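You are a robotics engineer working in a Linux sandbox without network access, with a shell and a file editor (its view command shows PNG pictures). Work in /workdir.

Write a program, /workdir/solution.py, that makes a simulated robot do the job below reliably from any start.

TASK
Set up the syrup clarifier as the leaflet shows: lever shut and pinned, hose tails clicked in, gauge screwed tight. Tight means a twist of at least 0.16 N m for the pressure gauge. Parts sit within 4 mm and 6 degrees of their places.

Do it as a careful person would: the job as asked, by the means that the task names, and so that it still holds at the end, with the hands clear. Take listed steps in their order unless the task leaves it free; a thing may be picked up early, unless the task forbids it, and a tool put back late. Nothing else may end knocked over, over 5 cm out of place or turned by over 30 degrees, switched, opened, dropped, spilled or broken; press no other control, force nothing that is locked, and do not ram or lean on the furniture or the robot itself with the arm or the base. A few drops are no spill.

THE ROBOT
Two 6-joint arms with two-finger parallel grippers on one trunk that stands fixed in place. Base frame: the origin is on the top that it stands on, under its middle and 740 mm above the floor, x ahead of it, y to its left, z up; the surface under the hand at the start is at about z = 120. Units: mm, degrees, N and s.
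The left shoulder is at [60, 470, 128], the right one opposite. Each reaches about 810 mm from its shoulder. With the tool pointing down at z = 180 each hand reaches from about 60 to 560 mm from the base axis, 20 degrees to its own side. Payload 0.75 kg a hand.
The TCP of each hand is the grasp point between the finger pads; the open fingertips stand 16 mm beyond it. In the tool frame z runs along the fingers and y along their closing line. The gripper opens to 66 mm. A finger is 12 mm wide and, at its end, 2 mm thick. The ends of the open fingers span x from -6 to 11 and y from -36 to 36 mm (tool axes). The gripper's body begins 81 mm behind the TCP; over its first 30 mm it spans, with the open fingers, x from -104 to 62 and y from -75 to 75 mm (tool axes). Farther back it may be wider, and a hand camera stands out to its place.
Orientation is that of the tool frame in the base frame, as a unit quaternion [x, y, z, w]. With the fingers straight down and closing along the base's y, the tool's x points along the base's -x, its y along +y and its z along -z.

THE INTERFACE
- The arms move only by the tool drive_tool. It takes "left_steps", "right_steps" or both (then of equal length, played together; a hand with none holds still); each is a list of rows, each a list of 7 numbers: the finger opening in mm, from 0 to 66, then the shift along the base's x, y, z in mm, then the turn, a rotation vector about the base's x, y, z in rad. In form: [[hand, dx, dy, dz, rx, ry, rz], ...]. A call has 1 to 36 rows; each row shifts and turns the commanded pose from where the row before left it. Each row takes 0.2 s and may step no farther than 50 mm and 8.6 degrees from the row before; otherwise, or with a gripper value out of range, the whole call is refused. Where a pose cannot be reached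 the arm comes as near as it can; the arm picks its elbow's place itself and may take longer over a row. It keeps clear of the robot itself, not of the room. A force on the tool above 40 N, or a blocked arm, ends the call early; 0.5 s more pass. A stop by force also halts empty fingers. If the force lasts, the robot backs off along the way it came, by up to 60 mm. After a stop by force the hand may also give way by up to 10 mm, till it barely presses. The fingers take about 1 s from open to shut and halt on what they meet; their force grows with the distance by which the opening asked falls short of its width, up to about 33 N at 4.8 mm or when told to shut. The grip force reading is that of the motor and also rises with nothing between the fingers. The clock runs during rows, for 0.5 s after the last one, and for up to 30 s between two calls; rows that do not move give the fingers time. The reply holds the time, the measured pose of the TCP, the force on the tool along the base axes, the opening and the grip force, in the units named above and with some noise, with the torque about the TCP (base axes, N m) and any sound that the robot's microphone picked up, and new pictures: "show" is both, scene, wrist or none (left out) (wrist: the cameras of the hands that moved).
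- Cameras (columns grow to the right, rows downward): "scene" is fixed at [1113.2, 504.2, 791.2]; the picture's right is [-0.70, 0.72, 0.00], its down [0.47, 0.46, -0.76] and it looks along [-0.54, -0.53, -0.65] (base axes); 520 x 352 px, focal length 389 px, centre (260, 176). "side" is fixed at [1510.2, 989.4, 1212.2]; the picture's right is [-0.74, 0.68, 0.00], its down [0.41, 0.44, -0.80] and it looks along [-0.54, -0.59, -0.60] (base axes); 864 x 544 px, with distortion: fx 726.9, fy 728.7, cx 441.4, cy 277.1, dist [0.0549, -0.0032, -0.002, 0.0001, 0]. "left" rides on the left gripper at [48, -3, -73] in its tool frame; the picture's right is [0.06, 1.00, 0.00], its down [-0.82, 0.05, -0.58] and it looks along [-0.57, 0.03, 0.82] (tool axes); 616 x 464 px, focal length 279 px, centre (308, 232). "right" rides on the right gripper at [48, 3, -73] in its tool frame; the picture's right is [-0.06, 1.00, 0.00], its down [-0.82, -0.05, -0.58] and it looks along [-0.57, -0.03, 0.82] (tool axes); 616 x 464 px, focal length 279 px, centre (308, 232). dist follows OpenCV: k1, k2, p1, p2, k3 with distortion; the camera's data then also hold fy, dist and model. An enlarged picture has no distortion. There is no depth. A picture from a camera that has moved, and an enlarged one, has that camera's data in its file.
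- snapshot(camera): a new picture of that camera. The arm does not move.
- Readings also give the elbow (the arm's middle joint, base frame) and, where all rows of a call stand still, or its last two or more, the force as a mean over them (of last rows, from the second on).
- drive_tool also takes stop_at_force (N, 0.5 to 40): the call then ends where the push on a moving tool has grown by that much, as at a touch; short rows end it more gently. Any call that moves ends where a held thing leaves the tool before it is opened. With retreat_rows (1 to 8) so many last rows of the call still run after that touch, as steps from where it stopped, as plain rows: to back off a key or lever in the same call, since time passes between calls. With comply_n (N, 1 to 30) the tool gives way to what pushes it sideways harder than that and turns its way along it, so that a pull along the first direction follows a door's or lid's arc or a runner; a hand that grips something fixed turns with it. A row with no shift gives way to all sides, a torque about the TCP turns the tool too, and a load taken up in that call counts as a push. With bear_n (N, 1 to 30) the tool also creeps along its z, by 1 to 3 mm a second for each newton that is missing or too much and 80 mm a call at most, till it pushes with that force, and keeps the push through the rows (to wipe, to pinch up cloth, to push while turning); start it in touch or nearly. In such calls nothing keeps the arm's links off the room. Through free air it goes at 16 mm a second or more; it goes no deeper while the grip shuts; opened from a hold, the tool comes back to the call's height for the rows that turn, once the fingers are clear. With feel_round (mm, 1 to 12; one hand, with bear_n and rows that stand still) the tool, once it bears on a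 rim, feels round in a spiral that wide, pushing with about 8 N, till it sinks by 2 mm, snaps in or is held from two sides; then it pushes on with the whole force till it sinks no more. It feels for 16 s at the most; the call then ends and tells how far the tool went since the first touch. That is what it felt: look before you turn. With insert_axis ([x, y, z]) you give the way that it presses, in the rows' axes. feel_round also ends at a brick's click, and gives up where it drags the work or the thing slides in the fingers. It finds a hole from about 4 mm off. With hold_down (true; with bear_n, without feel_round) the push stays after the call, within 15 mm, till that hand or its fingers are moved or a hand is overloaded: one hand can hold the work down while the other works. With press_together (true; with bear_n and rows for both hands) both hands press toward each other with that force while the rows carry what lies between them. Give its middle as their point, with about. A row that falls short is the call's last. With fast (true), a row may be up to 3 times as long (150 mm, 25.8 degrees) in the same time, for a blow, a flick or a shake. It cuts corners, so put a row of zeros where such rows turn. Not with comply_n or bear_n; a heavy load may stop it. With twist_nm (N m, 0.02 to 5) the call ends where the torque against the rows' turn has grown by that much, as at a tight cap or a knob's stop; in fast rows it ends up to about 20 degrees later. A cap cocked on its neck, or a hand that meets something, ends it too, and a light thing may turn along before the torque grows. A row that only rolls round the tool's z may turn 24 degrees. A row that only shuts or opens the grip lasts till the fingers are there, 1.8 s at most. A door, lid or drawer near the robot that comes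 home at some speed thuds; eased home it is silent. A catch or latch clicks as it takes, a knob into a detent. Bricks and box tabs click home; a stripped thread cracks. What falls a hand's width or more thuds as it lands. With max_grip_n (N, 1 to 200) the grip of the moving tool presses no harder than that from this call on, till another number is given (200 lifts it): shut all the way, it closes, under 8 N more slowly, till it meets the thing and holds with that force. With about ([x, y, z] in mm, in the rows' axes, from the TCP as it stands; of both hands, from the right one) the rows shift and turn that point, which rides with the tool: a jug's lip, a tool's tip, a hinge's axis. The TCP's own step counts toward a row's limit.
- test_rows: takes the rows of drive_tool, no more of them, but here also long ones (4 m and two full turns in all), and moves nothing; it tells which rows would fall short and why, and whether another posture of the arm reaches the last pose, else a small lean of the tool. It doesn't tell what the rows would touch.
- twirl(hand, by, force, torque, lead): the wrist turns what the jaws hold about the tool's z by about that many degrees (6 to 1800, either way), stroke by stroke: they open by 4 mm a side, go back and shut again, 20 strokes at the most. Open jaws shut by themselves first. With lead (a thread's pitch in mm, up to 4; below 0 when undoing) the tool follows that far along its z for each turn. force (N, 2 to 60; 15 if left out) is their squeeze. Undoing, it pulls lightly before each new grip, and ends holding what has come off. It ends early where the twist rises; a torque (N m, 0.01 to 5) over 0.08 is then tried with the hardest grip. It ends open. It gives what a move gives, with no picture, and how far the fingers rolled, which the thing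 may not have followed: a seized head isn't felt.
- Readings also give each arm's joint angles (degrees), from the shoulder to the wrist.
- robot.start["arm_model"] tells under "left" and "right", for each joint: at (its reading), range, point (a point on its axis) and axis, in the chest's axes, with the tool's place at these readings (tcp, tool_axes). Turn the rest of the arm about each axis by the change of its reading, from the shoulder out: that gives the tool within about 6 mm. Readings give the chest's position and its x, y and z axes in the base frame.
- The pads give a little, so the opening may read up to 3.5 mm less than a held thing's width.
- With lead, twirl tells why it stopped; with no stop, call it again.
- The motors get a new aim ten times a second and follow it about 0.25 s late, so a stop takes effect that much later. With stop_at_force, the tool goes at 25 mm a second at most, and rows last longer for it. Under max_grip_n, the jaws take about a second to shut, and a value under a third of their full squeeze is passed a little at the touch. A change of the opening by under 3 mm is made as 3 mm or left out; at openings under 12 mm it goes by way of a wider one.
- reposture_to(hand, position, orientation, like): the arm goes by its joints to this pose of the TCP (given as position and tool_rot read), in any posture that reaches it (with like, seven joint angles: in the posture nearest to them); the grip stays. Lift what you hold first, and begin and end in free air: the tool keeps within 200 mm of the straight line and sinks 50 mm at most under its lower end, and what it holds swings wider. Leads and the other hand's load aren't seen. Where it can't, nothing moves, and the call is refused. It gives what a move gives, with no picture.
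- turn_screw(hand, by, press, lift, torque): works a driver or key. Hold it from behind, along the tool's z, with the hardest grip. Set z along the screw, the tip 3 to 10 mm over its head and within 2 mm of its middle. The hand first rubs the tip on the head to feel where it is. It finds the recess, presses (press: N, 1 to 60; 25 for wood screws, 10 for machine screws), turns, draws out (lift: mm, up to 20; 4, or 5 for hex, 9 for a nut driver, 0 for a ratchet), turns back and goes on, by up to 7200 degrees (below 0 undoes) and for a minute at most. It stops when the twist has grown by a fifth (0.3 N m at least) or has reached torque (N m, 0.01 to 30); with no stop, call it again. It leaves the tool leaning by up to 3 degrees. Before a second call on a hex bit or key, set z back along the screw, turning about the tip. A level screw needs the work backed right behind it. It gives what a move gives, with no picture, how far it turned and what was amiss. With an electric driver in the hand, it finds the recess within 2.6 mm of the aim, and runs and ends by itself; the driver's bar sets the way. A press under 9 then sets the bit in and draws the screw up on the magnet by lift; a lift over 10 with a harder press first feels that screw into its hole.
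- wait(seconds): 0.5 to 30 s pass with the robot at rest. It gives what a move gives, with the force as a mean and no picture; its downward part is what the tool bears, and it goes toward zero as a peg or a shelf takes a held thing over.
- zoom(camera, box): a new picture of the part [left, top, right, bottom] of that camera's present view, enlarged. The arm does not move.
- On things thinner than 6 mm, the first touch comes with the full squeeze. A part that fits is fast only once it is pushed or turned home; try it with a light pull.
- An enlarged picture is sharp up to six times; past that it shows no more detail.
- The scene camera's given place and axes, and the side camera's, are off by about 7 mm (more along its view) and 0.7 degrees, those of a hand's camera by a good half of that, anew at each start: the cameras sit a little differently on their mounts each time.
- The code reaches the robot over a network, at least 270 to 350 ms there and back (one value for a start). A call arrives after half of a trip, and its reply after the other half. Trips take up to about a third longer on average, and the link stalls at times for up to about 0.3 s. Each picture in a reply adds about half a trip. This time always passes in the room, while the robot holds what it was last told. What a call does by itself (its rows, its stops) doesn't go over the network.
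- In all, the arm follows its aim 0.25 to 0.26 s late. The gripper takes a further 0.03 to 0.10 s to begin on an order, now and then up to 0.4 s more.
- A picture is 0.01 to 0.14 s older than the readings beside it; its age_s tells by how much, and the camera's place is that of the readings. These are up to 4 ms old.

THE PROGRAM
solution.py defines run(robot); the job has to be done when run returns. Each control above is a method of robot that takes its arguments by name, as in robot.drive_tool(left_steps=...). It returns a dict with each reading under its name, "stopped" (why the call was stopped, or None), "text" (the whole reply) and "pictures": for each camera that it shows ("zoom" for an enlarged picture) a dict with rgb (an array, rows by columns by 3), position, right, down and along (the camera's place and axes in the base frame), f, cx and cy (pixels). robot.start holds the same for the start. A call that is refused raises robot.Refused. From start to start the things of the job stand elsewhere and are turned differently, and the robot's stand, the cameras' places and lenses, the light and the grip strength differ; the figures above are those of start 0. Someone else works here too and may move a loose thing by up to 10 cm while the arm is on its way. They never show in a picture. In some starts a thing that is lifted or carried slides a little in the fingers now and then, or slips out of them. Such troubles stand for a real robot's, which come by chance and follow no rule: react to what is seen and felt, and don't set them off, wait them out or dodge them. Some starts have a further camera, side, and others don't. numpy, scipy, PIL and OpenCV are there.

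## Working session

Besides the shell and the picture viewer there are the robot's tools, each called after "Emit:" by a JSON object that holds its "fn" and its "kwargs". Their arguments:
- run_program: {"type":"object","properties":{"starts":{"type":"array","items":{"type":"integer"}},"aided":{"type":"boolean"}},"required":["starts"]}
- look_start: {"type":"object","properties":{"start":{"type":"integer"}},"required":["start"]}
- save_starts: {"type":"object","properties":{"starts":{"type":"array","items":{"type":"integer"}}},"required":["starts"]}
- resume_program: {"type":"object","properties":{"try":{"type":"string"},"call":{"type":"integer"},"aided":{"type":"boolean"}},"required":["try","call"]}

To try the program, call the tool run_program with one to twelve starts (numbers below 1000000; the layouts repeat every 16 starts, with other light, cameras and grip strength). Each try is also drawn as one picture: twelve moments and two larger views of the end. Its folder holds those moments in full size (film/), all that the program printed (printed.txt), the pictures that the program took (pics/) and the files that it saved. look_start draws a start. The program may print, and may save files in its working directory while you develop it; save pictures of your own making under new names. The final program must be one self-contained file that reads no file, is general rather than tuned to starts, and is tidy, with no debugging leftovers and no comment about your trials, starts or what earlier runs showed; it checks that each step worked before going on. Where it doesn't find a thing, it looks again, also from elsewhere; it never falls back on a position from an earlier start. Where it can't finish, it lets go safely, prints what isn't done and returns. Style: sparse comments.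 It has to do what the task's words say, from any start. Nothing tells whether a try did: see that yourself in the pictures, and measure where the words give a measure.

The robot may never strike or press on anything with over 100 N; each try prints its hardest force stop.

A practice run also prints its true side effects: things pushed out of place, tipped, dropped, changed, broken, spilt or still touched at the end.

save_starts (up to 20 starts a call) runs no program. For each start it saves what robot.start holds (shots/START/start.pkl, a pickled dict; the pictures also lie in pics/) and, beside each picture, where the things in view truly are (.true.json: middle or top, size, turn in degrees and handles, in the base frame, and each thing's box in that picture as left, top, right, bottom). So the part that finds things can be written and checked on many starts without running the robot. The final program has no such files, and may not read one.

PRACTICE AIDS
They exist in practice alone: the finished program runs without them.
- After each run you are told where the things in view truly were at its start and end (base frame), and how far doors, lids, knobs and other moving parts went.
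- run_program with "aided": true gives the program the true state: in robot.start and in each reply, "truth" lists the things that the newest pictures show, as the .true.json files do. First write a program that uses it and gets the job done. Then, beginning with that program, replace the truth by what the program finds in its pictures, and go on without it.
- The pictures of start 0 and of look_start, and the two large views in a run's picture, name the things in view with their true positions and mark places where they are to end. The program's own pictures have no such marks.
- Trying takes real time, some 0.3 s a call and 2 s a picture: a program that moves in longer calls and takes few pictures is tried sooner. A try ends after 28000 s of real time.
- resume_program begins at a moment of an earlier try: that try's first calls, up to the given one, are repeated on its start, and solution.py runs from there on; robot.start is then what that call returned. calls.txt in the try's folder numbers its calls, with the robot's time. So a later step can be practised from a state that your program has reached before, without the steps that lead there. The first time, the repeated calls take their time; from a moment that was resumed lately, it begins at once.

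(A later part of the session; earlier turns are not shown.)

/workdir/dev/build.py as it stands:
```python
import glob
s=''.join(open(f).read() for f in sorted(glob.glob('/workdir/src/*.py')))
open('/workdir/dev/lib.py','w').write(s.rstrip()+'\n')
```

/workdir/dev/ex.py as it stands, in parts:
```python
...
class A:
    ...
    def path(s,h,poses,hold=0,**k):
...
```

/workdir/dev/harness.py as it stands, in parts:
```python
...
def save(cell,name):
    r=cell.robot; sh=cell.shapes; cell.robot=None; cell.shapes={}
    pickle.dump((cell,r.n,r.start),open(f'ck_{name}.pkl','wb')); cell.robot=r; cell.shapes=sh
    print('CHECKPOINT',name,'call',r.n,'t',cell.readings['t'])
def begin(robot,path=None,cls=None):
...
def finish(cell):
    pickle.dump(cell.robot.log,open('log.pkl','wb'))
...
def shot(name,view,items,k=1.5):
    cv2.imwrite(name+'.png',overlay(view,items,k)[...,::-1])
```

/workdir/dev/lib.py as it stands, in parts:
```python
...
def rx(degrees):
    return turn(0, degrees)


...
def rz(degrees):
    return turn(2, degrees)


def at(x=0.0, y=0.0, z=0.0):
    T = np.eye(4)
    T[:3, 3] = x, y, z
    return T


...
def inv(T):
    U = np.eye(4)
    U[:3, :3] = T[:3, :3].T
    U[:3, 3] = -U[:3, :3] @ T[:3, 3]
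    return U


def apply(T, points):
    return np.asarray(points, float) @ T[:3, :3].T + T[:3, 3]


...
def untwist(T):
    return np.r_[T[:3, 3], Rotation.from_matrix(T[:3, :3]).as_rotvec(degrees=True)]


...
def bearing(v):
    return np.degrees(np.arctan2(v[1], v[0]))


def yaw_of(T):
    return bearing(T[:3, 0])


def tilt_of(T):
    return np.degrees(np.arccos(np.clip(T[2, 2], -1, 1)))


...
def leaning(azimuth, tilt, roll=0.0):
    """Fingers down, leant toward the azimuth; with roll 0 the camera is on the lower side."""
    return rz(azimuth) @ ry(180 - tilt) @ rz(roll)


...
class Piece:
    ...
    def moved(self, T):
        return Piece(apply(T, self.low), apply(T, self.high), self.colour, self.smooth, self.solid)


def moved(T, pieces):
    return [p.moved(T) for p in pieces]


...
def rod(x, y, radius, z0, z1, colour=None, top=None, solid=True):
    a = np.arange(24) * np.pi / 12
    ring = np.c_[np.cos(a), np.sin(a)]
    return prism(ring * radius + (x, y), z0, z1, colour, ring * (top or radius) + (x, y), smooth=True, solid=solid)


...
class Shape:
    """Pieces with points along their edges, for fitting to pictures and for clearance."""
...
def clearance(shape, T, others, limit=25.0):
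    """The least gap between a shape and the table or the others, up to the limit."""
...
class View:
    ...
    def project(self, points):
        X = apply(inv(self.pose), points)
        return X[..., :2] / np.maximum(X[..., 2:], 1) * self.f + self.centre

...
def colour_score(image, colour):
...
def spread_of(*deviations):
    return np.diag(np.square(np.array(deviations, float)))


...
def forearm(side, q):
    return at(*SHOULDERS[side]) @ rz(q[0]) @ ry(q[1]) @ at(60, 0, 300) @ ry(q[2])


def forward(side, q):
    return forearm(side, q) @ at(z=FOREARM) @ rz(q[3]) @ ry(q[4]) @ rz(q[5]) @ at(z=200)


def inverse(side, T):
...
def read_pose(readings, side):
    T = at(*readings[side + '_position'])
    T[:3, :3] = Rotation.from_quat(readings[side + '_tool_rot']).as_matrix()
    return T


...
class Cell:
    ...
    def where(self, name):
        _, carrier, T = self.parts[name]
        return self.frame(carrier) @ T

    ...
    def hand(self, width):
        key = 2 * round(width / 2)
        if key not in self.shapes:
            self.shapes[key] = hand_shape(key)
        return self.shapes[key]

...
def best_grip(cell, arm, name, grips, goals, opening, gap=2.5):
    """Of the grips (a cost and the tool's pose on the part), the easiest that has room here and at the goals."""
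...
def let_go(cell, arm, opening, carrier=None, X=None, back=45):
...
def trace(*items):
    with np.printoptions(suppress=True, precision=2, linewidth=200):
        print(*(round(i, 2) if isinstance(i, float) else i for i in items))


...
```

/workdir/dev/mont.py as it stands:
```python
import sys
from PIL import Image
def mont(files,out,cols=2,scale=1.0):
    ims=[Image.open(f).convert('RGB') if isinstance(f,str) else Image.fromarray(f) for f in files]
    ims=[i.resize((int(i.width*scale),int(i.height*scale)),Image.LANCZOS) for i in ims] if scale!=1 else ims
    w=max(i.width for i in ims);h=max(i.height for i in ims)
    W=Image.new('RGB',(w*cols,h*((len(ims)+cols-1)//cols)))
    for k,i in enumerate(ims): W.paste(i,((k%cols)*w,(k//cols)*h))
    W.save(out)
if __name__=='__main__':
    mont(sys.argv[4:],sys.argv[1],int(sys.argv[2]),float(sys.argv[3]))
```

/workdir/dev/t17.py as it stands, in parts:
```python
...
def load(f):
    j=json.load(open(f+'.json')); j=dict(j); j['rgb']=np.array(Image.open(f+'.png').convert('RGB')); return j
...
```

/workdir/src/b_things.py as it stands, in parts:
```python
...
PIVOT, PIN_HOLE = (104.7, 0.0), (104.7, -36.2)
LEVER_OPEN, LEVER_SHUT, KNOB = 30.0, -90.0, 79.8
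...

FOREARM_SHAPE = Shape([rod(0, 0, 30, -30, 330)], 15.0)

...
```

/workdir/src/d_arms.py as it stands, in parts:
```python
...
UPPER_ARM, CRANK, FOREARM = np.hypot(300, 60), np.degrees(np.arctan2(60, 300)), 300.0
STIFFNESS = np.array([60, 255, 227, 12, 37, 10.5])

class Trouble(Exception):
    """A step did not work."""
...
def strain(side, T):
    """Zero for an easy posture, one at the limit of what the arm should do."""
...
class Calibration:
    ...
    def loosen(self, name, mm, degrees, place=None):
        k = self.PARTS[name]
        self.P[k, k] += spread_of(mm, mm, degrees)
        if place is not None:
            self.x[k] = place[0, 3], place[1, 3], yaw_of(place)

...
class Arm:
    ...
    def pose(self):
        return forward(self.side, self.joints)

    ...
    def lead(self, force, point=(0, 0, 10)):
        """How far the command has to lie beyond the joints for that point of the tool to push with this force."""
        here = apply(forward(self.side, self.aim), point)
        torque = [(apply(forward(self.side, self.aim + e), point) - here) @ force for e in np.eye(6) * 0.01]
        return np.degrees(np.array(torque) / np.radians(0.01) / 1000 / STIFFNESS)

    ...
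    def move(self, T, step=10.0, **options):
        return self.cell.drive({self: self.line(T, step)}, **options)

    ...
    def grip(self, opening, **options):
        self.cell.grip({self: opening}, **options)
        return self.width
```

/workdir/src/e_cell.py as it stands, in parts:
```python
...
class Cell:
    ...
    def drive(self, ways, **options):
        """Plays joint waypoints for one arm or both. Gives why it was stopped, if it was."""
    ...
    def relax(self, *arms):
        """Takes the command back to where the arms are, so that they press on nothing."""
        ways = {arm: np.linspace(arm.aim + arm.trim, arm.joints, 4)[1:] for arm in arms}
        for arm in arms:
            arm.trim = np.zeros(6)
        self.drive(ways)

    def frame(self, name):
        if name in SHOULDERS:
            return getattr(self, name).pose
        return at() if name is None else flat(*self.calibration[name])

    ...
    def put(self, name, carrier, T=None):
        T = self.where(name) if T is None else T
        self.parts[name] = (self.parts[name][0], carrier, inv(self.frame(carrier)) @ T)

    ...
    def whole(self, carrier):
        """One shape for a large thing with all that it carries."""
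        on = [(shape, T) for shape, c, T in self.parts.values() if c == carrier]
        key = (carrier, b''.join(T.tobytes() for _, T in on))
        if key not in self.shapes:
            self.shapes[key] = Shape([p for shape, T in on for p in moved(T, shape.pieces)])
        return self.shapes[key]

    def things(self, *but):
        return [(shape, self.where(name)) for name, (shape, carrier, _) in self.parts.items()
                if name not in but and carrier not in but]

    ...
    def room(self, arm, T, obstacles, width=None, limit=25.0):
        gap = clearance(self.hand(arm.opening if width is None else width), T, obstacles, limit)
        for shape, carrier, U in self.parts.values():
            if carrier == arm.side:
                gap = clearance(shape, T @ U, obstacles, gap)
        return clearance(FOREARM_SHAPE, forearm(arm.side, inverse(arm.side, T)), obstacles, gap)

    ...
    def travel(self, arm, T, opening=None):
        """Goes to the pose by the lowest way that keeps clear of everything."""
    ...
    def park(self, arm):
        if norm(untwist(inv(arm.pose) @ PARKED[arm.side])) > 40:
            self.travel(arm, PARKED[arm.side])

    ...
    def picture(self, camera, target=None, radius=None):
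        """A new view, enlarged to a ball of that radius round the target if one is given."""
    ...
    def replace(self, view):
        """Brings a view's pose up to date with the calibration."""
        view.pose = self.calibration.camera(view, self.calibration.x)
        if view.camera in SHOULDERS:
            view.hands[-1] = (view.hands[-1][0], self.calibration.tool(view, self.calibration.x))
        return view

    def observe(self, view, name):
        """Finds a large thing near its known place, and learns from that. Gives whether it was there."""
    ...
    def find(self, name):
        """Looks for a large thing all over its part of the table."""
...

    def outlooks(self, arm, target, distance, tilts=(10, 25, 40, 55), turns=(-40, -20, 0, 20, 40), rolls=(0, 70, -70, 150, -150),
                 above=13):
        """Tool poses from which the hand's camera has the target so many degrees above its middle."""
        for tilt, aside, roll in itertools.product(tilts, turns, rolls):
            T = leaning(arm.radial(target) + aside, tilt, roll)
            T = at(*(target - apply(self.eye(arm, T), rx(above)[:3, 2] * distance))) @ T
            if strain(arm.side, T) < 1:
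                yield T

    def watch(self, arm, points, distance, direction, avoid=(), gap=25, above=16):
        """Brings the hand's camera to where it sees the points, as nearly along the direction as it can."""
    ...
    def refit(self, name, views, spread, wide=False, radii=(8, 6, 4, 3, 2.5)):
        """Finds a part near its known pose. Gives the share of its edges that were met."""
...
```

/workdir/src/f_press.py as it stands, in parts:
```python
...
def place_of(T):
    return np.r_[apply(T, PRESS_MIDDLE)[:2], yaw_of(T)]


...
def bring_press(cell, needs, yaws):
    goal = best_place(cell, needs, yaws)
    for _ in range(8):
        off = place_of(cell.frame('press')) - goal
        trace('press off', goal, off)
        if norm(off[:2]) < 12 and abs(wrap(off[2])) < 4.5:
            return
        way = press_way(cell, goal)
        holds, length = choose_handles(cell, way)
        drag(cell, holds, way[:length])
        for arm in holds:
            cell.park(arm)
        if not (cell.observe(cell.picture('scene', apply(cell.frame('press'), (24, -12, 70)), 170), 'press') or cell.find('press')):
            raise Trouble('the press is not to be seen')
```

Emit:
{"fn": "resume_program", "kwargs": {"try": "013_start9", "call": 114, "aided": true}}

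```text
start 9: the program ran to its end; ended at 401 s after 46 calls; force stops 0; side effects: none; picture: runs/018_start9/film.png
truly, at the start (base frame, mm): syrup clarifier middle [534.0, -22.0, 71.0], turned -3.0 degrees; filter pad middle [535.0, -172.0, 80.0], turned 90.0 degrees; hollow frame middle [536.0, -339.0, 80.0], turned 90.0 degrees; filter pad middle [535.0, -205.0, 80.0], turned 90.0 degrees; ribbed plate middle [536.0, -373.0, 80.0], turned 90.0 degrees; filter pad middle [535.0, -239.0, 80.0], turned 90.0 degrees; hollow frame middle [536.0, -306.0, 80.0], turned 90.0 degrees; filter pad middle [536.0, -272.0, 80.0], turned 90.0 degrees; end plate middle [537.0, -406.0, 80.0], turned 90.0 degrees; drip pan middle [500.0, 199.0, 31.0], turned -123.0 degrees; lock pin middle [646.0, 310.0, 21.0], turned -103.0 degrees; hose tail middle [568.0, 343.0, 53.0], turned 90.0 degrees; hose tail middle [518.0, 343.0, 53.0], turned 90.0 degrees; pressure gauge middle [458.0, 343.0, 65.0], turned 90.0 degrees; lamp battery middle [320.0, -720.0, 141.0], turned 94.0 degrees; lamp battery middle [320.0, -800.0, 141.0], turned 97.0 degrees
truly, at the end (base frame, mm): syrup clarifier middle [483.0, 15.0, 71.0], turned 103.0 degrees; filter pad middle [535.0, -172.0, 80.0], turned 90.0 degrees; hollow frame middle [536.0, -339.0, 80.0], turned 90.0 degrees; filter pad middle [535.0, -205.0, 80.0], turned 90.0 degrees; ribbed plate middle [536.0, -373.0, 80.0], turned 90.0 degrees; filter pad middle [535.0, -239.0, 80.0], turned 90.0 degrees; hollow frame middle [536.0, -306.0, 80.0], turned 90.0 degrees; filter pad middle [536.0, -272.0, 80.0], turned 90.0 degrees; end plate middle [537.0, -406.0, 80.0], turned 90.0 degrees; drip pan middle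 [453.0, 241.0, 31.0], turned -144.0 degrees; lock pin middle [646.0, 310.0, 21.0], turned -103.0 degrees; hose tail middle [568.0, 343.0, 53.0], turned 90.0 degrees; hose tail middle [518.0, 343.0, 53.0], turned 90.0 degrees; pressure gauge middle [458.0, 343.0, 65.0], turned 90.0 degrees; cam lever middle [472.0, 101.0, 103.0], turned to 92.2 degrees (shut 0.0, open 120.0); clarifier leaflet middle [242.0, -69.0, 133.0], turned 87.0 degrees
truly, parts that move: cam lever turns from 0 (shut) to 120 (open) degrees: 0 at the start, 0 to 92.2 on the way, 92.2 at the end
 0.0 F [14.93 11.17  2.7 ] [-0.26  4.6  11.  ] [103.72  -0.   151.36] [481.88   9.89 107.48] [35.5]
observe press right True 0.42 [-5.61 -3.84 -0.49 -0.14  0.06 -2.69]
observe press right True 0.42 [-5.61 -3.84 -0.49 -0.14  0.06 -2.69]
lever -43.23 -41.67 0.0 F [8.58 9.45 2.5 ] [-2.59  3.33 11.8 ] [104.67   0.   152.1 ] [481.88   9.89 107.48] [43.6]
observe press right True 0.45 [-4.72 -4.2  -0.37 -0.24  0.16 -3.39]
observe press right True 0.45 [-4.72 -4.2  -0.37 -0.24  0.16 -3.39]
lever -51.67 -48.45 0.78 F [7.27 9.26 1.6 ] [-2.78  2.88 12.3 ] [105.64  -0.   152.12] [481.88   9.89 107.48] [50.5]
observe press right True 0.47 [-4.71 -4.53 -0.46 -0.23  0.17 -3.24]
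observe press right True 0.47 [-4.71 -4.53 -0.46 -0.23  0.17 -3.24]
lever -58.45 -55.28 2.39 F [5.63 9.05 0.9 ] [-5.18  1.3  14.4 ] [107.16   0.   152.28] [481.88   9.89 107.48] [57.7]
observe press right True 0.49 [-5.43 -3.28 -0.58 -0.21  0.16 -4.47]
observe press right True 0.49 [-5.43 -3.28 -0.58 -0.21  0.16 -4.47]
lever -65.28 -61.1 3.97 F [5.25 9.28 0.5 ] [-4.61 -0.38 12.2 ] [108.25  -0.   152.49] [481.88   9.89 107.48] [64.0]
observe press right True 0.44 [-5.52 -3.44 -0.44 -0.13  0.07 -4.11]
observe press right True 0.44 [-5.52 -3.44 -0.44 -0.13  0.07 -4.11]
lever -71.1 -66.54 6.06 F [ 5.18 10.86 -0.5 ] [-6.74 -0.9  13.5 ] [109.14  -0.   152.68] [481.88   9.89 107.48] [69.8]
observe press right True 0.4 [-4.74 -4.2  -0.53 -0.12  0.14 -2.8 ]
observe press right True 0.4 [-4.74 -4.2  -0.53 -0.12  0.14 -2.8 ]
lever -76.54 -72.19 8.34 F [ 7.54  8.75 -0.6 ] [-9.25 -6.32 13.2 ] [109.69  -0.   153.36] [481.88   9.89 107.48] [76.2]
observe press right True 0.48 [-5.26 -2.54 -0.43 -0.16  0.09 -3.6 ]
observe press right True 0.48 [-5.26 -2.54 -0.43 -0.16  0.09 -3.6 ]
lever -82.19 -78.11 10.52 F [ 7.33 10.79 -1.8 ] [-11.11  -9.35  14.9 ] [109.34   0.   156.08] [481.88   9.89 107.48] [83.0]
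observe press right True 0.46 [-4.56 -2.62 -0.69 -0.18  0.03 -3.06]
observe press right True 0.46 [-4.56 -2.62 -0.69 -0.18  0.03 -3.06]
lever -88.11 -84.61 12.56 F [11.52  6.21 -1.8 ] [-13.66 -14.64  13.4 ] [108.02  -0.   157.95] [481.88   9.89 107.48] [90.8]
observe press right True 0.49 [-3.11 -2.56 -0.72 -0.21  0.09 -2.63]
observe press right True 0.49 [-3.11 -2.56 -0.72 -0.21  0.09 -2.63]
lever -93.0 -143.63 14.31 F [-8.88  0.45 -1.8 ] [  7.1  -22.43  12.9 ] [ 55.04   0.   160.81] [481.88   9.89 107.48] [92.2]
observe press left True 0.68 [ 0.44  1.57 -0.47 -0.12 -0.19 -4.94]
CHECKPOINT lever call 160 t 400.4
```

```bash
cd /workdir; grep -v "^observe" runs/018_start9/printed.txt | cut -c1-175 | head -13; python3 dev/mont.py /tmp/a.png 3 0.8 runs/018_start9/l0[02469].png runs/018_start9/end.png
```

```text
grip lever 0.43 0.8 24.0
brace 1.5 [-16.    33.46 127.  ] 60.0
lever 20.0 30.26 0 F [-5.79  1.32  9.6 ] [ -1.05 -14.32   9.5 ] [ 80.8    0.   156.47] [481.22  11.06 108.64] [0.0]
lever 20.26 30.17 3.0 F [-2.14  7.16  9.6 ] [ -2.28 -13.95  10.9 ] [ 81.04   0.   156.12] [481.19  11.01 108.65] [0.1]
lever 20.17 30.22 6.0 F [-1.92 14.57  8.6 ] [ -0.16 -19.33  11.1 ] [ 81.05  -0.   155.69] [481.15  10.74 108.38] [0.1]
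lever 20.22 29.76 9.0 F [-1.32 18.66  5.7 ] [ -0.33 -21.    11.7 ] [ 80.66   0.   155.39] [481.88   9.89 107.48] [0.2]
lever 19.76 19.0 12.0 F [-12.82  18.31   2.1 ] [  2.24 -14.47  11.6 ] [ 76.49   0.   155.04] [481.88   9.89 107.48] [0.2]
   call 132 drive_tool {} stopped in row 4 (left hand): the held thing left the tool; the commanded pose is now the measured one
lever 9.0 -21.94 11.62 F [0.67 0.35 0.  ] [ 2.87 -0.78 -0.4 ] [117.31   0.   157.68] [481.88   9.89 107.48] [29.6]
lever -31.94 -33.23 0.0 F [14.93 11.17  2.7 ] [-0.26  4.6  11.  ] [103.72  -0.   151.36] [481.88   9.89 107.48] [35.5]
lever -43.23 -41.67 0.0 F [8.58 9.45 2.5 ] [-2.59  3.33 11.8 ] [104.67   0.   152.1 ] [481.88   9.89 107.48] [43.6]
lever -51.67 -48.45 0.78 F [7.27 9.26 1.6 ] [-2.78  2.88 12.3 ] [105.64  -0.   152.12] [481.88   9.89 107.48] [50.5]
lever -58.45 -55.28 2.39 F [5.63 9.05 0.9 ] [-5.18  1.3  14.4 ] [107.16   0.   152.28] [481.88   9.89 107.48] [57.7]
```

View /tmp/a.png

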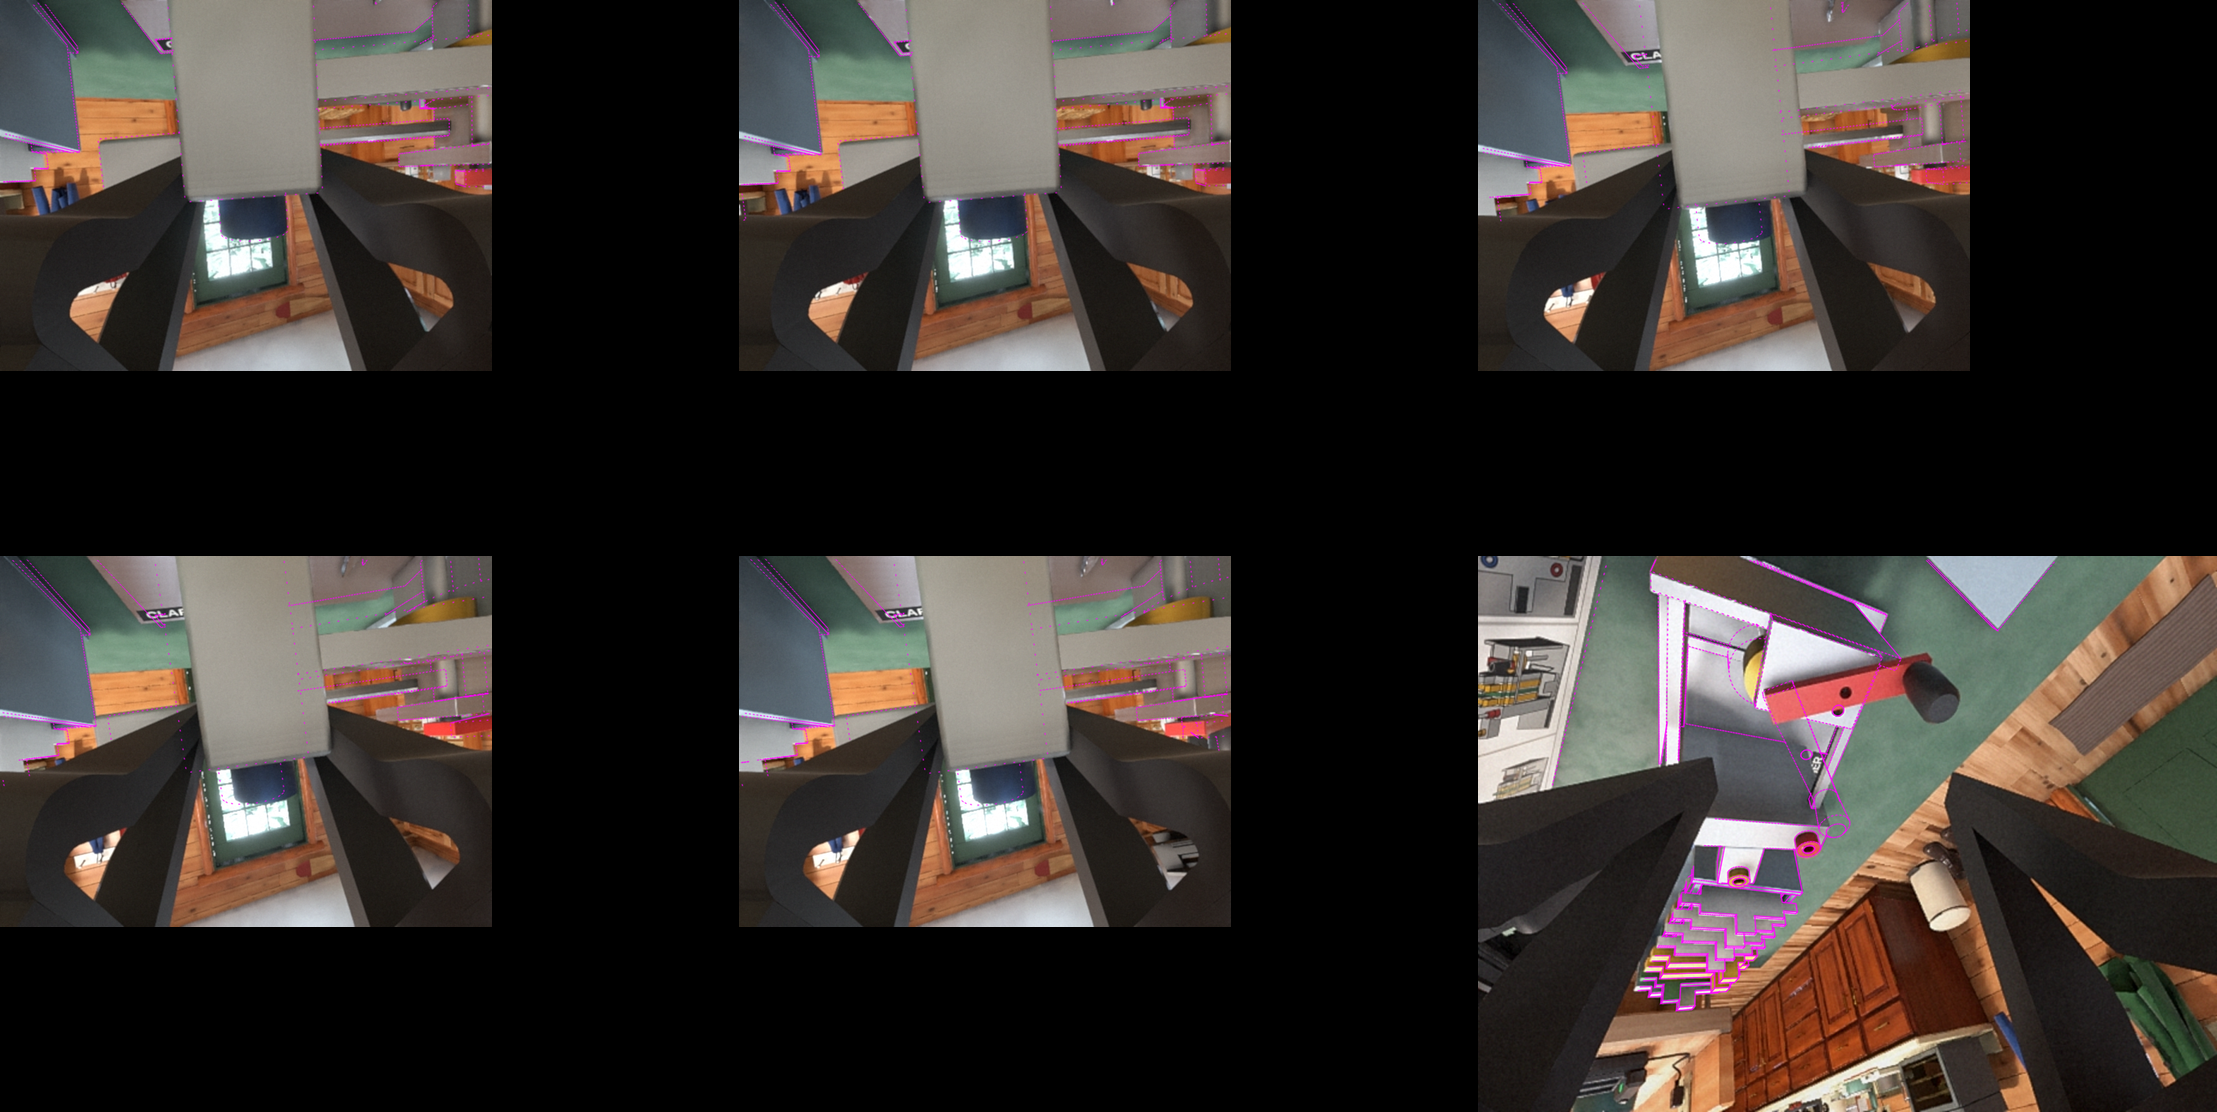

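```bash
cd /workdir/dev
python3 - <<'EOF'
from truth import *
L=pickle.load(open('/workdir/runs/018_start9/log.pkl','rb'))
keys=set()
for e in L: keys|=set(e['r'])
print(sorted(keys))
for e in L:
    if e['n'] in(132,): print(e['r']['text'])
for e in L:
    if 'lick' in e['r']['text'] or 'sound' in e['r']['text'] or 'heard' in e['r']['text']: print(e['n'],[l for l in e['r']['text'].split('\n') if 'lick' in l or 'ound' in l or 'heard' in l])
def jac(side,q):
    T=forward(side,q); J=[]
    for e in np.eye(6)*0.01:
        U=forward(side,q+e); J.append(np.r_[(U[:3,3]-T[:3,3])/1000,np.radians(untwist(U@inv(T))[3:])]/np.radians(0.01))
    return np.array(J).T
for e in L:
    if 123<e['n']<132 and e['name']=='drive_tool':
      for h in e['sides']:
        R=e['r']; q=inverse(h,read_pose(R,h)); qc=inverse(h,e[h]['cmd']); W=np.r_[R[h+'_ft_force'],R[h+'_moment']]
        print(e['n'],h,'lag',qc-q,'tau',-jac(h,q).T@W,'W',W)
EOF
```

```text
['chest axes', 'chest position', "left joints allow a turn about the tool's z of", 'left_elbow', 'left_finger_force', 'left_ft_force', 'left_joint angles', 'left_mean force', 'left_moment', 'left_position', 'left_tool_rot', 'left_width', "right joints allow a turn about the tool's z of", 'right_elbow', 'right_finger_force', 'right_ft_force', 'right_joint angles', 'right_mean force', 'right_moment', 'right_position', 'right_tool_rot', 'right_width', 'stopped', 'stopped in row 4 (left hand)', 't', 'text', 'the right forearm leant on something, up to 5 N']
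t: 356.9
left_position: [453.4, 200.9, 167.0]
left_tool_rot: [0.477, 0.831, 0.257, 0.122]
left_ft_force: [-0.3, 0.7, 0.0]
left_moment: [-0.05, -0.04, -0.05]
left_width: 0.0
left_finger_force: 25.7
left_joint angles: [47.5, 19.3, 0.0, 81.7, -33.7, 76.7, -5.0]
left_elbow: [165.1, 356.0, 391.9]
right_position: [440.3, -33.8, 123.8]
right_tool_rot: [-0.115, 0.869, 0.103, 0.47]
right_ft_force: [1.0, 2.8, -0.4]
right_moment: [-0.5, -0.42, -0.83]
right_width: 34.5
right_finger_force: 33.3
right_joint angles: [59.6, 24.2, 0.0, 95.0, -74.1, 34.1, 99.8]
right_elbow: [150.0, -317.0, 377.0]
left joints allow a turn about the tool's z of: [170.0, -180.0]
right joints allow a turn about the tool's z of: [70.0, -270.0]
chest position: [0.1, 0.2, 128.1]
chest axes: [[1.0, 0.0, 0.0], [0.0, 1.0, 0.0], [0.0, 0.0, 1.0]]
stopped in row 4 (left hand): the held thing left the tool; the commanded pose is now the measured one
124 left lag [ 2.51 -0.7   0.71  1.33 -0.45  1.95] tau [2.95 4.49 3.92 1.05 0.89 0.33] W [-3.1  -6.8   9.6  -0.62  0.45  0.27]
124 right lag [0.35 0.45 0.95 2.42 0.4  2.21] tau [0.93 6.28 7.66 2.41 0.59 0.47] W [10.9   9.   10.9  -0.21 -0.41  0.35]
126 left lag [ 4.44 -0.53 -0.04  2.39  0.34  2.28] tau [6.39 3.98 4.05 2.5  1.35 0.34] W [ -8.2  -12.2    8.6   -0.72   0.59   0.27]
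126 right lag [0.35 0.48 1.17 2.44 0.37 2.3 ] tau [0.01 6.28 9.03 2.77 1.05 0.54] W [12.9  14.4  11.1  -0.43 -0.55  0.06]
128 left lag [ 6.18 -1.44  0.77  3.24 -0.5   1.91] tau [8.42 2.6  3.16 3.4  1.39 0.26] W [-11.7  -14.6    5.7   -0.67   0.62   0.22]
128 right lag [0.37 0.57 1.07 2.91 0.51 1.41] tau [0.42 6.66 9.69 2.71 1.18 0.35] W [14.5  15.2  11.7  -0.27 -0.35  0.05]
130 left lag [ 7.01 -1.74  0.41  3.43  0.25 -0.25] tau [9.42 0.39 3.54 3.43 2.86 0.02] W [ -7.1  -21.2    2.1   -0.41   0.74   0.09]
130 right lag [0.22 0.71 1.19 1.6  0.24 1.22] tau [0.44 6.71 8.19 2.32 0.83 0.25] W [10.3  10.4  11.6  -0.13 -0.35  0.08]
```

```bash
cd /workdir/dev; python3 - <<'EOF'
from truth import *
c,n,st=pickle.load(open('/workdir/runs/013_start9/ck_press.pkl','rb'))
print('leaflet',untwist(c.where('leaflet')))
for r in ('013_start9','015_start9','017_start9','018_start9'):
  L=pickle.load(open(f'/workdir/runs/{r}/log.pkl','rb'))
  for e in L:
    for l in e['r']['text'].split('\n'):
        if ':' not in l:
            h='right' if 'right' in l else 'left'
            q=inverse(h,read_pose(e['r'],h))+c.calibration[h]
            o=[(LEAFLET,c.where('leaflet'))]
            print(r,e['n'],l,q,clearance(FOREARM_SHAPE,forearm(h,q),o,60),clearance(c.hand(30),forward(h,q),o,60))
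EOF
cd ..; python3 - <<'EOF'
import cv2,glob
f=sorted(glob.glob('/workdir/runs/018_start9/film/*.png')); im=cv2.imread(f[4]); print(f[4],im.shape)
im=cv2.resize(im,None,fx=2,fy=2,interpolation=cv2.INTER_CUBIC); cv2.imwrite('/tmp/a.png',im[:500,100:900])
EOF
```

```text
leaflet [241.18 -70.96   0.18   0.06  -0.14  85.68]
018_start9 115 the right forearm leant on something, up to 5 N [ 61.76  17.58 101.55 -77.98  37.08 100.38] 17.945648193359375 6.374267578125
/workdir/runs/018_start9/film/04_357s.png (400, 640, 3)
```

View /tmp/a.png

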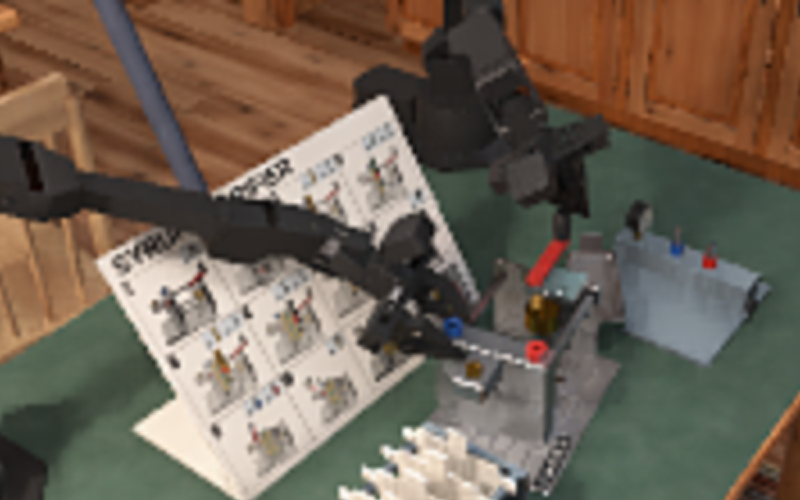

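```bash
cd /workdir; python3 - <<'EOF'
s=open('src/d_arms.py').read()
s=s.replace("[60, 255, 227, 12, 37, 10.5]","[80, 255, 227, 60, 60, 10.5]"); open('src/d_arms.py','w').write(s)
s=open('src/b_things.py').read()
s=s.replace("FOREARM_SHAPE = Shape([rod(0, 0, 30, -30, 330)], 15.0)","FOREARM_SHAPE = Shape([rod(0, 0, 32, -30, 190), rod(0, 0, 54, 190, 345)], 15.0)"); open('src/b_things.py','w').write(s)
EOF
cat > src/j_lever.py <<'EOF'
# ---------------------------------------------------------------- the lever

BRACES = [((112, 58, 103), 90, 7.4), ((100, 58, 103), 90, 7.4), ((-16, 30, 125), 0, 32), ((-60, 0, 120), 90, 33)]


def lever_at(cell, angle):
    return cell.frame('press') @ at(*PIVOT) @ rz(angle)


def see_lever(cell):
    """The lever's angle, as the left hand's camera finds it."""
    for direction in ((0.2, -0.2, -1), (0.6, -0.1, -1)):
        marks = apply(cell.frame('press'), [(105, 0, 139), (105, -70, 139), (170, 0, 139)])
        cell.watch(cell.left, marks, 210, direction)
        view = cell.picture('left')
        cell.calibration.loosen('press', 2, 1)
        if not cell.observe(view, 'press'):
            cell.relocate('press')
        red, top = colour_score(view.image, 'red'), [(x, y, 139) for x in range(0, 70, 5) for y in (-7, 0, 7)]
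        redness = lambda a: cv2.remap(red, view.project(apply(lever_at(cell, a), top))[None].astype(np.float32), None, cv2.INTER_LINEAR).mean()
        cell.put('lever', 'press', lever_at(cell, max(np.arange(LEVER_SHUT - 3, LEVER_OPEN + 3), key=redness)))
        if cell.observe(view, 'press') and cell.refit('lever', [view], spread_of(0.4, 0.4, 0.4, 0.05, 0.05, 4)) > 0.4:
            angle = yaw_of(cell.parts['lever'][2])
            cell.put('lever', 'press', lever_at(cell, angle))
            shot(f'lever{angle:.0f}', view, cell.things(), 1)
            return angle
    raise Trouble('the lever is not to be seen')


def brace(cell, hands):
    """The right hand takes hold of the press, near the cam and clear of the left hand's poses."""
    arm, P = cell.right, cell.frame('press')
    obstacles, options = cell.things(), []
    for k, (point, closing, thick) in enumerate(BRACES):
        for tilt, cant, roll in itertools.product(range(-60, 61, 10), range(-30, 31, 10), (0, 180)):
            G = at(*point) @ leaning(closing + 90, tilt) @ rx(cant) @ rz(roll) @ at(z=-4)
            effort = max(strain(arm.side, P @ G @ at(z=z)) for z in (0, -40))
            if effort < 0.9:
                options.append((effort + abs(cant) / 40 + k * k / 4, G, thick))
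    for cost, G, thick in sorted(options, key=lambda o: o[0]):
        if min(cell.room(arm, P @ G @ at(z=z), obstacles, thick + 16) for z in (0, -20, -40)) > 2 and cell.room(arm, P @ G, hands, thick) > 12:
            trace('brace', cost, G[:3, 3], 180 - tilt_of(G))
            cell.travel(arm, P @ G @ at(z=-40), thick + 16)
            arm.move(P @ G, 7)
            arm.grip(0)
            return thick
    raise Trouble('the right hand finds no hold on the press')


def swing_lever(cell, angle, end):
    arm, helper = cell.left, cell.right
    grips = [(abs(cant) / 30 + abs(tilt + 25) / 100, at(KNOB, 0, 156) @ leaning(0, tilt) @ rx(cant) @ rz(roll) @ at(z=-8))
             for tilt in range(-45, 46, 10) for cant in (0, -12, 12, -24, 24) for roll in (0, 180)]
    arc = [lever_at(cell, a) for a in np.linspace(angle, end, 5)]
    G = best_grip(cell, arm, 'lever', grips, arc, 36)
    cell.travel(arm, cell.where('lever') @ G @ at(z=-45), 44)
    thick = brace(cell, [(cell.hand(36), X @ G @ at(z=z)) for X in arc for z in (0, -45)])
    arm.move(cell.where('lever') @ G, 7)
    arm.grip(0)
    knob = apply(inv(G), (KNOB, 0, 156))
    force, held = 0, helper.joints
    for k in range(24):
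        target = max(angle - 10, end)
        push = -force * lever_at(cell, (angle + target) / 2)[:3, 1]
        arm.trim, helper.trim = arm.lead(push + (0, 0, -0.3 * force), knob), helper.lead(-0.4 * push + (0, 0, -8))
        stopped = cell.drive({arm: [inverse(arm.side, lever_at(cell, a) @ G) for a in np.linspace(angle, target, 5)[1:]], helper: [held]})
        last, angle = angle, bearing(apply(inv(lever_at(cell, 0)) @ arm.pose, knob))
        trace('lever', target, angle, force, 'F', arm.force @ lever_at(cell, angle)[:3, :3], helper.force @ lever_at(cell, angle)[:3, :3], apply(inv(lever_at(cell, angle)) @ arm.pose, knob), helper.pose[:3, 3] - forward('right', held)[:3, 3], [t.get('now') for t in cell.readings.get('truth', []) if 'lever' in t['name']], [l for l in cell.readings['text'].split('\n') if ':' not in l or 'ound' in l])
        if stopped or force >= 28 or angle < end + 1.5:
            break
        force = float(np.clip(force + np.clip(0.6 * (angle - target) - 1, -6, 3), 0, 30))
    cell.relax(arm, helper)
    let_go(cell, arm, 44)
    let_go(cell, helper, thick + 16)


def shut_lever(cell):
    for _ in range(5):
        angle = see_lever(cell)
        trace('lever at', angle, place_of(cell.frame('press')))
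        if angle < LEVER_SHUT + 1.5:
            return
        swing_lever(cell, angle, angle - 45 if angle > LEVER_OPEN - 10 else LEVER_SHUT - 6)
        cell.park(cell.right)
    raise Trouble('the lever does not shut')
EOF
python3 - <<'EOF'
s=open('/workdir/src/e_cell.py').read()
s=s.replace('''    def outlooks(self''','''    def relocate(self, name):
        """Finds a large thing again that may have moved."""
        self.calibration.loosen(name, 4, 2)
        middle = apply(self.frame(name), self.whole(name).middle)
        if not (self.observe(self.picture('scene', middle, 190), name) or self.find(name)):
            raise Trouble(f'the {name} is not to be seen')

    def outlooks(self''')
open('/workdir/src/e_cell.py','w').write(s)
s=open('/workdir/src/f_press.py').read()
s=s[:s.index("        if not (cell.observe(cell.picture('scene', apply(cell.frame('press'), (24")]+"        cell.relocate('press')\n"
open('/workdir/src/f_press.py','w').write(s)
EOF
python3 dev/build.py
cat > solution.py <<'EOF'
import sys; sys.path.insert(0,'/workdir/dev')
from harness import *
def run(robot):
    c=begin(robot,'/workdir/runs/013_start9/ck_press.pkl')
    try:
        shut_lever(c)
        save(c,'lever')
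    finally: finish(c)
EOF
```

```text
(no output)
```

Emit:
{"fn": "resume_program", "kwargs": {"try": "013_start9", "call": 114, "aided": true}}

```text
start 9: the program crashed; ended at 565 s after 108 calls; force stops 0; side effects: none; picture: runs/019_start9/film.png
truly, at the start (base frame, mm): syrup clarifier middle [534.0, -22.0, 71.0], turned -3.0 degrees; filter pad middle [535.0, -172.0, 80.0], turned 90.0 degrees; hollow frame middle [536.0, -339.0, 80.0], turned 90.0 degrees; filter pad middle [535.0, -205.0, 80.0], turned 90.0 degrees; ribbed plate middle [536.0, -373.0, 80.0], turned 90.0 degrees; filter pad middle [535.0, -239.0, 80.0], turned 90.0 degrees; hollow frame middle [536.0, -306.0, 80.0], turned 90.0 degrees; filter pad middle [536.0, -272.0, 80.0], turned 90.0 degrees; end plate middle [537.0, -406.0, 80.0], turned 90.0 degrees; drip pan middle [500.0, 199.0, 31.0], turned -123.0 degrees; lock pin middle [646.0, 310.0, 21.0], turned -103.0 degrees; hose tail middle [568.0, 343.0, 53.0], turned 90.0 degrees; hose tail middle [518.0, 343.0, 53.0], turned 90.0 degrees; pressure gauge middle [458.0, 343.0, 65.0], turned 90.0 degrees; lamp battery middle [320.0, -720.0, 141.0], turned 94.0 degrees; lamp battery middle [320.0, -800.0, 141.0], turned 97.0 degrees
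truly, at the end (base frame, mm): syrup clarifier middle [534.0, 55.0, 71.0], turned 73.0 degrees; filter pad middle [535.0, -172.0, 80.0], turned 90.0 degrees; hollow frame middle [536.0, -339.0, 80.0], turned 90.0 degrees; filter pad middle [535.0, -205.0, 80.0], turned 90.0 degrees; ribbed plate middle [536.0, -373.0, 80.0], turned 90.0 degrees; filter pad middle [535.0, -239.0, 80.0], turned 90.0 degrees; hollow frame middle [536.0, -306.0, 80.0], turned 90.0 degrees; filter pad middle [536.0, -272.0, 80.0], turned 90.0 degrees; end plate middle [537.0, -406.0, 80.0], turned 90.0 degrees; drip pan middle [462.0, 259.0, 31.0], turned -126.0 degrees; lock pin middle [646.0, 310.0, 21.0], turned -103.0 degrees; hose tail middle [568.0, 343.0, 53.0], turned 90.0 degrees; hose tail middle [518.0, 343.0, 53.0], turned 90.0 degrees; pressure gauge middle [458.0, 343.0, 65.0], turned 90.0 degrees; cam lever middle [544.0, 157.0, 103.0], turned to -0.0 degrees (shut 0.0, open 120.0); clarifier fittings board middle [533.0, 293.0, 21.0], turned 90.0 degrees
truly, parts that move: cam lever turns from 0 (shut) to 120 (open) degrees: 0 at the start, 0 to 0.2 on the way, -0 at the end
56 -0.05 -0.12 -0.19  0.21]
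refit lever 0.76 [-0.13  0.22 -0.06 -0.01 -0.01 -1.75]
lever at 30.25 [518.82  41.87  76.28]
grip lever 0 0.8 34.11
brace 1.7 [-17.37  31.88 128.26] 35.53
lever 20.25 26.92 0 F [10.05 13.05  3.  ] [ 0.6  -0.96  2.6 ] [ 74.16  -0.   163.41] [0.73 0.06 0.96] [0.1] []
lever 16.92 24.02 3.0 F [ 6.95 15.3   3.6 ] [-1.26 -1.91  1.2 ] [ 71.52   0.   162.9 ] [ 1.52 -0.22  0.98] [0.1] []
lever 14.02 21.6 6.0 F [ 4.58 17.03  2.9 ] [ 0.36 -4.69  4.5 ] [ 68.82   0.   162.26] [ 1.72 -0.21  1.29] [0.1] []
lever 11.6 17.01 9.0 F [ 2.27 14.99  3.3 ] [-8.43  4.99 11.  ] [ 66.66  -0.   161.99] [ 3.34 -4.99  4.07] [0.1] []
   call 196 drive_tool {} stopped in row 1 (right hand): the held thing left the tool; the commanded pose is now the measured one
lever 7.01 14.11 11.25 F [ 0.2 -0.  -0.2] [ 1.29 -1.71  1.  ] [ 68.99  -0.   162.22] [ 3.92 -5.8   7.95] [-0.0] []
observe press left False 0.3 [-0.31  0.41  0.33 -0.14  0.16  0.01]
observe press left True 0.33 [ 2.14 -2.11 -0.67  0.06 -0.36 -1.03]
observe press scene True 0.81 [ 4.09 -6.16  0.05 -0.01  0.02 -4.74]
observe press left False 0.81 [-1.   -0.23  0.17 -0.06 -0.16  0.1 ]
refit lever 0.77 [-0.19  0.2  -0.   -0.01 -0.01 -0.81]
lever at 30.19 [527.24  42.24  71.61]
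grip lever 0.36 0.8 34.11
brace 1.97 [-17.37  31.88 128.26] 35.53
   call 210 drive_tool {} stopped in row 1 (right hand): the held thing left the tool; the commanded pose is now the measured one
lever 20.19 18.6 0 F [2.42 4.69 9.7 ] [ 1.89 -1.61 -2.1 ] [ 78.7   -0.   180.34] [  7.51 -16.69   1.34] [0.0] []
lever 8.6 9.01 0.0 F [ 1.57  5.83 -1.5 ] [ 2.35 -1.94 -1.7 ] [ 79.93   0.   165.15] [  7.51 -16.69   2.54] [-0.0] []
lever -0.99 -0.74 0.0 F [ 0.25  5.38 -1.7 ] [ 2.96 -1.2  -2.2 ] [ 80.61   0.   164.74] [  7.52 -16.48   3.33] [-0.0] []
lever -10.74 -10.48 0.0 F [-1.05  7.07 -2.8 ] [ 2.61 -0.39 -0.9 ] [ 79.59  -0.   164.94] [  7.61 -16.69   4.33] [-0.0] []
lever -14.81 -14.54 0.0 F [-1.94  8.51 -1.7 ] [ 2.46 -1.03 -1.3 ] [ 79.55  -0.   164.65] [  7.41 -16.6    4.92] [-0.0] []
Traceback (most recent call last):
  File "solution.py", line 6, in run
    shut_lever(c)
    ~~~~~~~~~~^^^
  File "/workdir/dev/lib.py", line 1292, in shut_lever
    raise Trouble('the lever does not shut')
lib.Trouble: the lever does not shut
```

```bash
cd /workdir; cut -c1-200 runs/019_start9/printed.txt | head -40
```

```text
observe press left False 0.75 [-1.63  0.09 -0.25  0.02 -0.09  0.16]
observe press left False 0.7 [-0.06 -0.05 -0.19 -0.   -0.09  0.05]
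refit lever 0.71 [-0.07  0.09  0.05 -0.   -0.    1.8 ]
lever at 29.8 [481.14  10.23 109.14]
grip lever 0 0.0 25.0
brace 0.5 [109.12  59.37 105.42] 52.84
lever 19.8 29.46 0 F [4.32 4.48 0.6 ] [  0.36 -11.15   5.  ] [ 79.14  -0.   155.46] [-0.49  0.11  0.21] [0.0] []
lever 19.46 29.48 3.0 F [3.42 7.01 0.9 ] [  0.4  -10.44   6.4 ] [ 78.85   0.   155.37] [-0.49  0.1   0.1 ] [0.1] []
lever 19.48 29.37 6.0 F [4.27 8.45 2.1 ] [  1.56 -15.04   3.3 ] [ 79.72  -0.   155.44] [-0.5   0.1   0.19] [0.1] []
lever 19.37 29.5 9.0 F [ 2.86 11.58  2.7 ] [  0.65 -19.81   3.3 ] [ 79.25  -0.   155.1 ] [-0.58  0.09 -0.11] [0.1] []
lever 19.5 29.4 12.0 F [ 5.02 13.5   4.5 ] [  0.93 -18.12   3.2 ] [ 79.85   0.   155.26] [-0.59 -0.01 -0.11] [0.1] []
lever 19.4 29.47 15.0 F [ 6.58 16.73  4.9 ] [  1.55 -19.16   3.4 ] [ 79.5    0.   154.98] [-0.5  -0.   -0.11] [0.2] []
   call 129 drive_tool {} stopped in row 5 (left hand): the arm was blocked; the commanded pose is now the measured one
lever 19.47 29.26 18.0 F [ 0.87  0.37 -0.6 ] [-0.25 -5.44  0.3 ] [ 79.67  -0.   154.66] [-0.9   0.1   0.19] [0.0] []
observe press left False 0.8 [ 0.34  0.1  -0.12  0.04 -0.1   0.02]
observe press left False 0.8 [ 0.06  0.1  -0.08  0.06 -0.08 -0.03]
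refit lever 0.75 [-0.04  0.09  0.06 -0.   -0.   -0.21]
lever at 29.79 [481.06  10.35 109.14]
grip lever 0 0.0 25.0
brace 0.5 [109.12  59.37 105.42] 52.84
lever 19.79 28.63 0 F [ 1.68  2.47 -0.3 ] [ 0.5  -1.44 -0.6 ] [ 77.1  -0.  165. ] [ 0.44 -0.99 -0.11] [0.0] []
lever 18.63 28.72 3.0 F [4.02 6.74 0.6 ] [-0.25 -3.6  -1.  ] [ 77.2    0.   164.89] [-1.15  0.13 -0.01] [0.1] []
lever 18.72 28.13 6.0 F [5.06 9.71 1.8 ] [ 0.23 -4.82 -0.8 ] [ 77.75  -0.   165.16] [-2.84  0.16  0.3 ] [0.1] []
lever 18.13 24.1 9.0 F [4.86 9.84 3.1 ] [ 1.09 -3.22 -1.1 ] [ 77.69   0.   164.24] [-5.22  1.2  -0.19] [0.1] []
lever 14.1 15.22 11.58 F [ 4.8  11.98  2.8 ] [ 1.06 -4.12 -0.8 ] [ 78.51  -0.   162.92] [-10.18   3.16  -0.89] [0.1] []
lever 5.22 2.0 11.25 F [ 1.74 10.59 -0.5 ] [ 3.22 -3.6  -1.8 ] [ 80.86   0.   160.12] [-11.96   3.88  -0.59] [0.1] []
lever -8.0 -11.48 8.32 F [ 4.3  11.73 -0.3 ] [ 1.45 -1.2  -1.6 ] [ 84.11   0.   158.1 ] [-12.16   3.88  -0.4 ] [0.0] []
lever -15.21 -17.99 5.23 F [ 7.96 12.84 -0.2 ] [ 0.38 -1.11 -1.4 ] [ 86.62  -0.   158.02] [-11.49   3.58  -1.1 ] [0.0] []
observe press left False 0.2 [ 1.06 -1.66  0.16 -0.05 -0.01  0.42]
observe press left True 0.22 [11.15 -4.76  0.51 -0.08 -0.11  0.17]
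observe press scene True 0.25 [14.62 -9.75 -0.26  0.14  0.11 -3.93]
observe press scene True 0.25 [14.62 -9.75 -0.26  0.14  0.11 -3.93]
find press 2.01 [486.   4.  92.]
observe press scene True 0.82 [ 1.41  0.15 -0.61  0.01 -0.05  0.38]
observe press left False 0.82 [-1.38 -0.47 -0.2  -0.14 -0.2   0.12]
refit lever 0.65 [-0.29  0.35  0.01 -0.01 -0.01 -1.49]
lever at 30.51 [497.84  28.41  92.46]
grip lever 0 0.0 25.0
brace 0.86 [ 97.58  59.37 105.88] 43.96
lever 20.51 29.76 0 F [9.46 7.51 2.3 ] [-0.52  2.93 -1.9 ] [ 75.92   0.   165.27] [-2.44 -2.82 -2.45] [0.1] []
```

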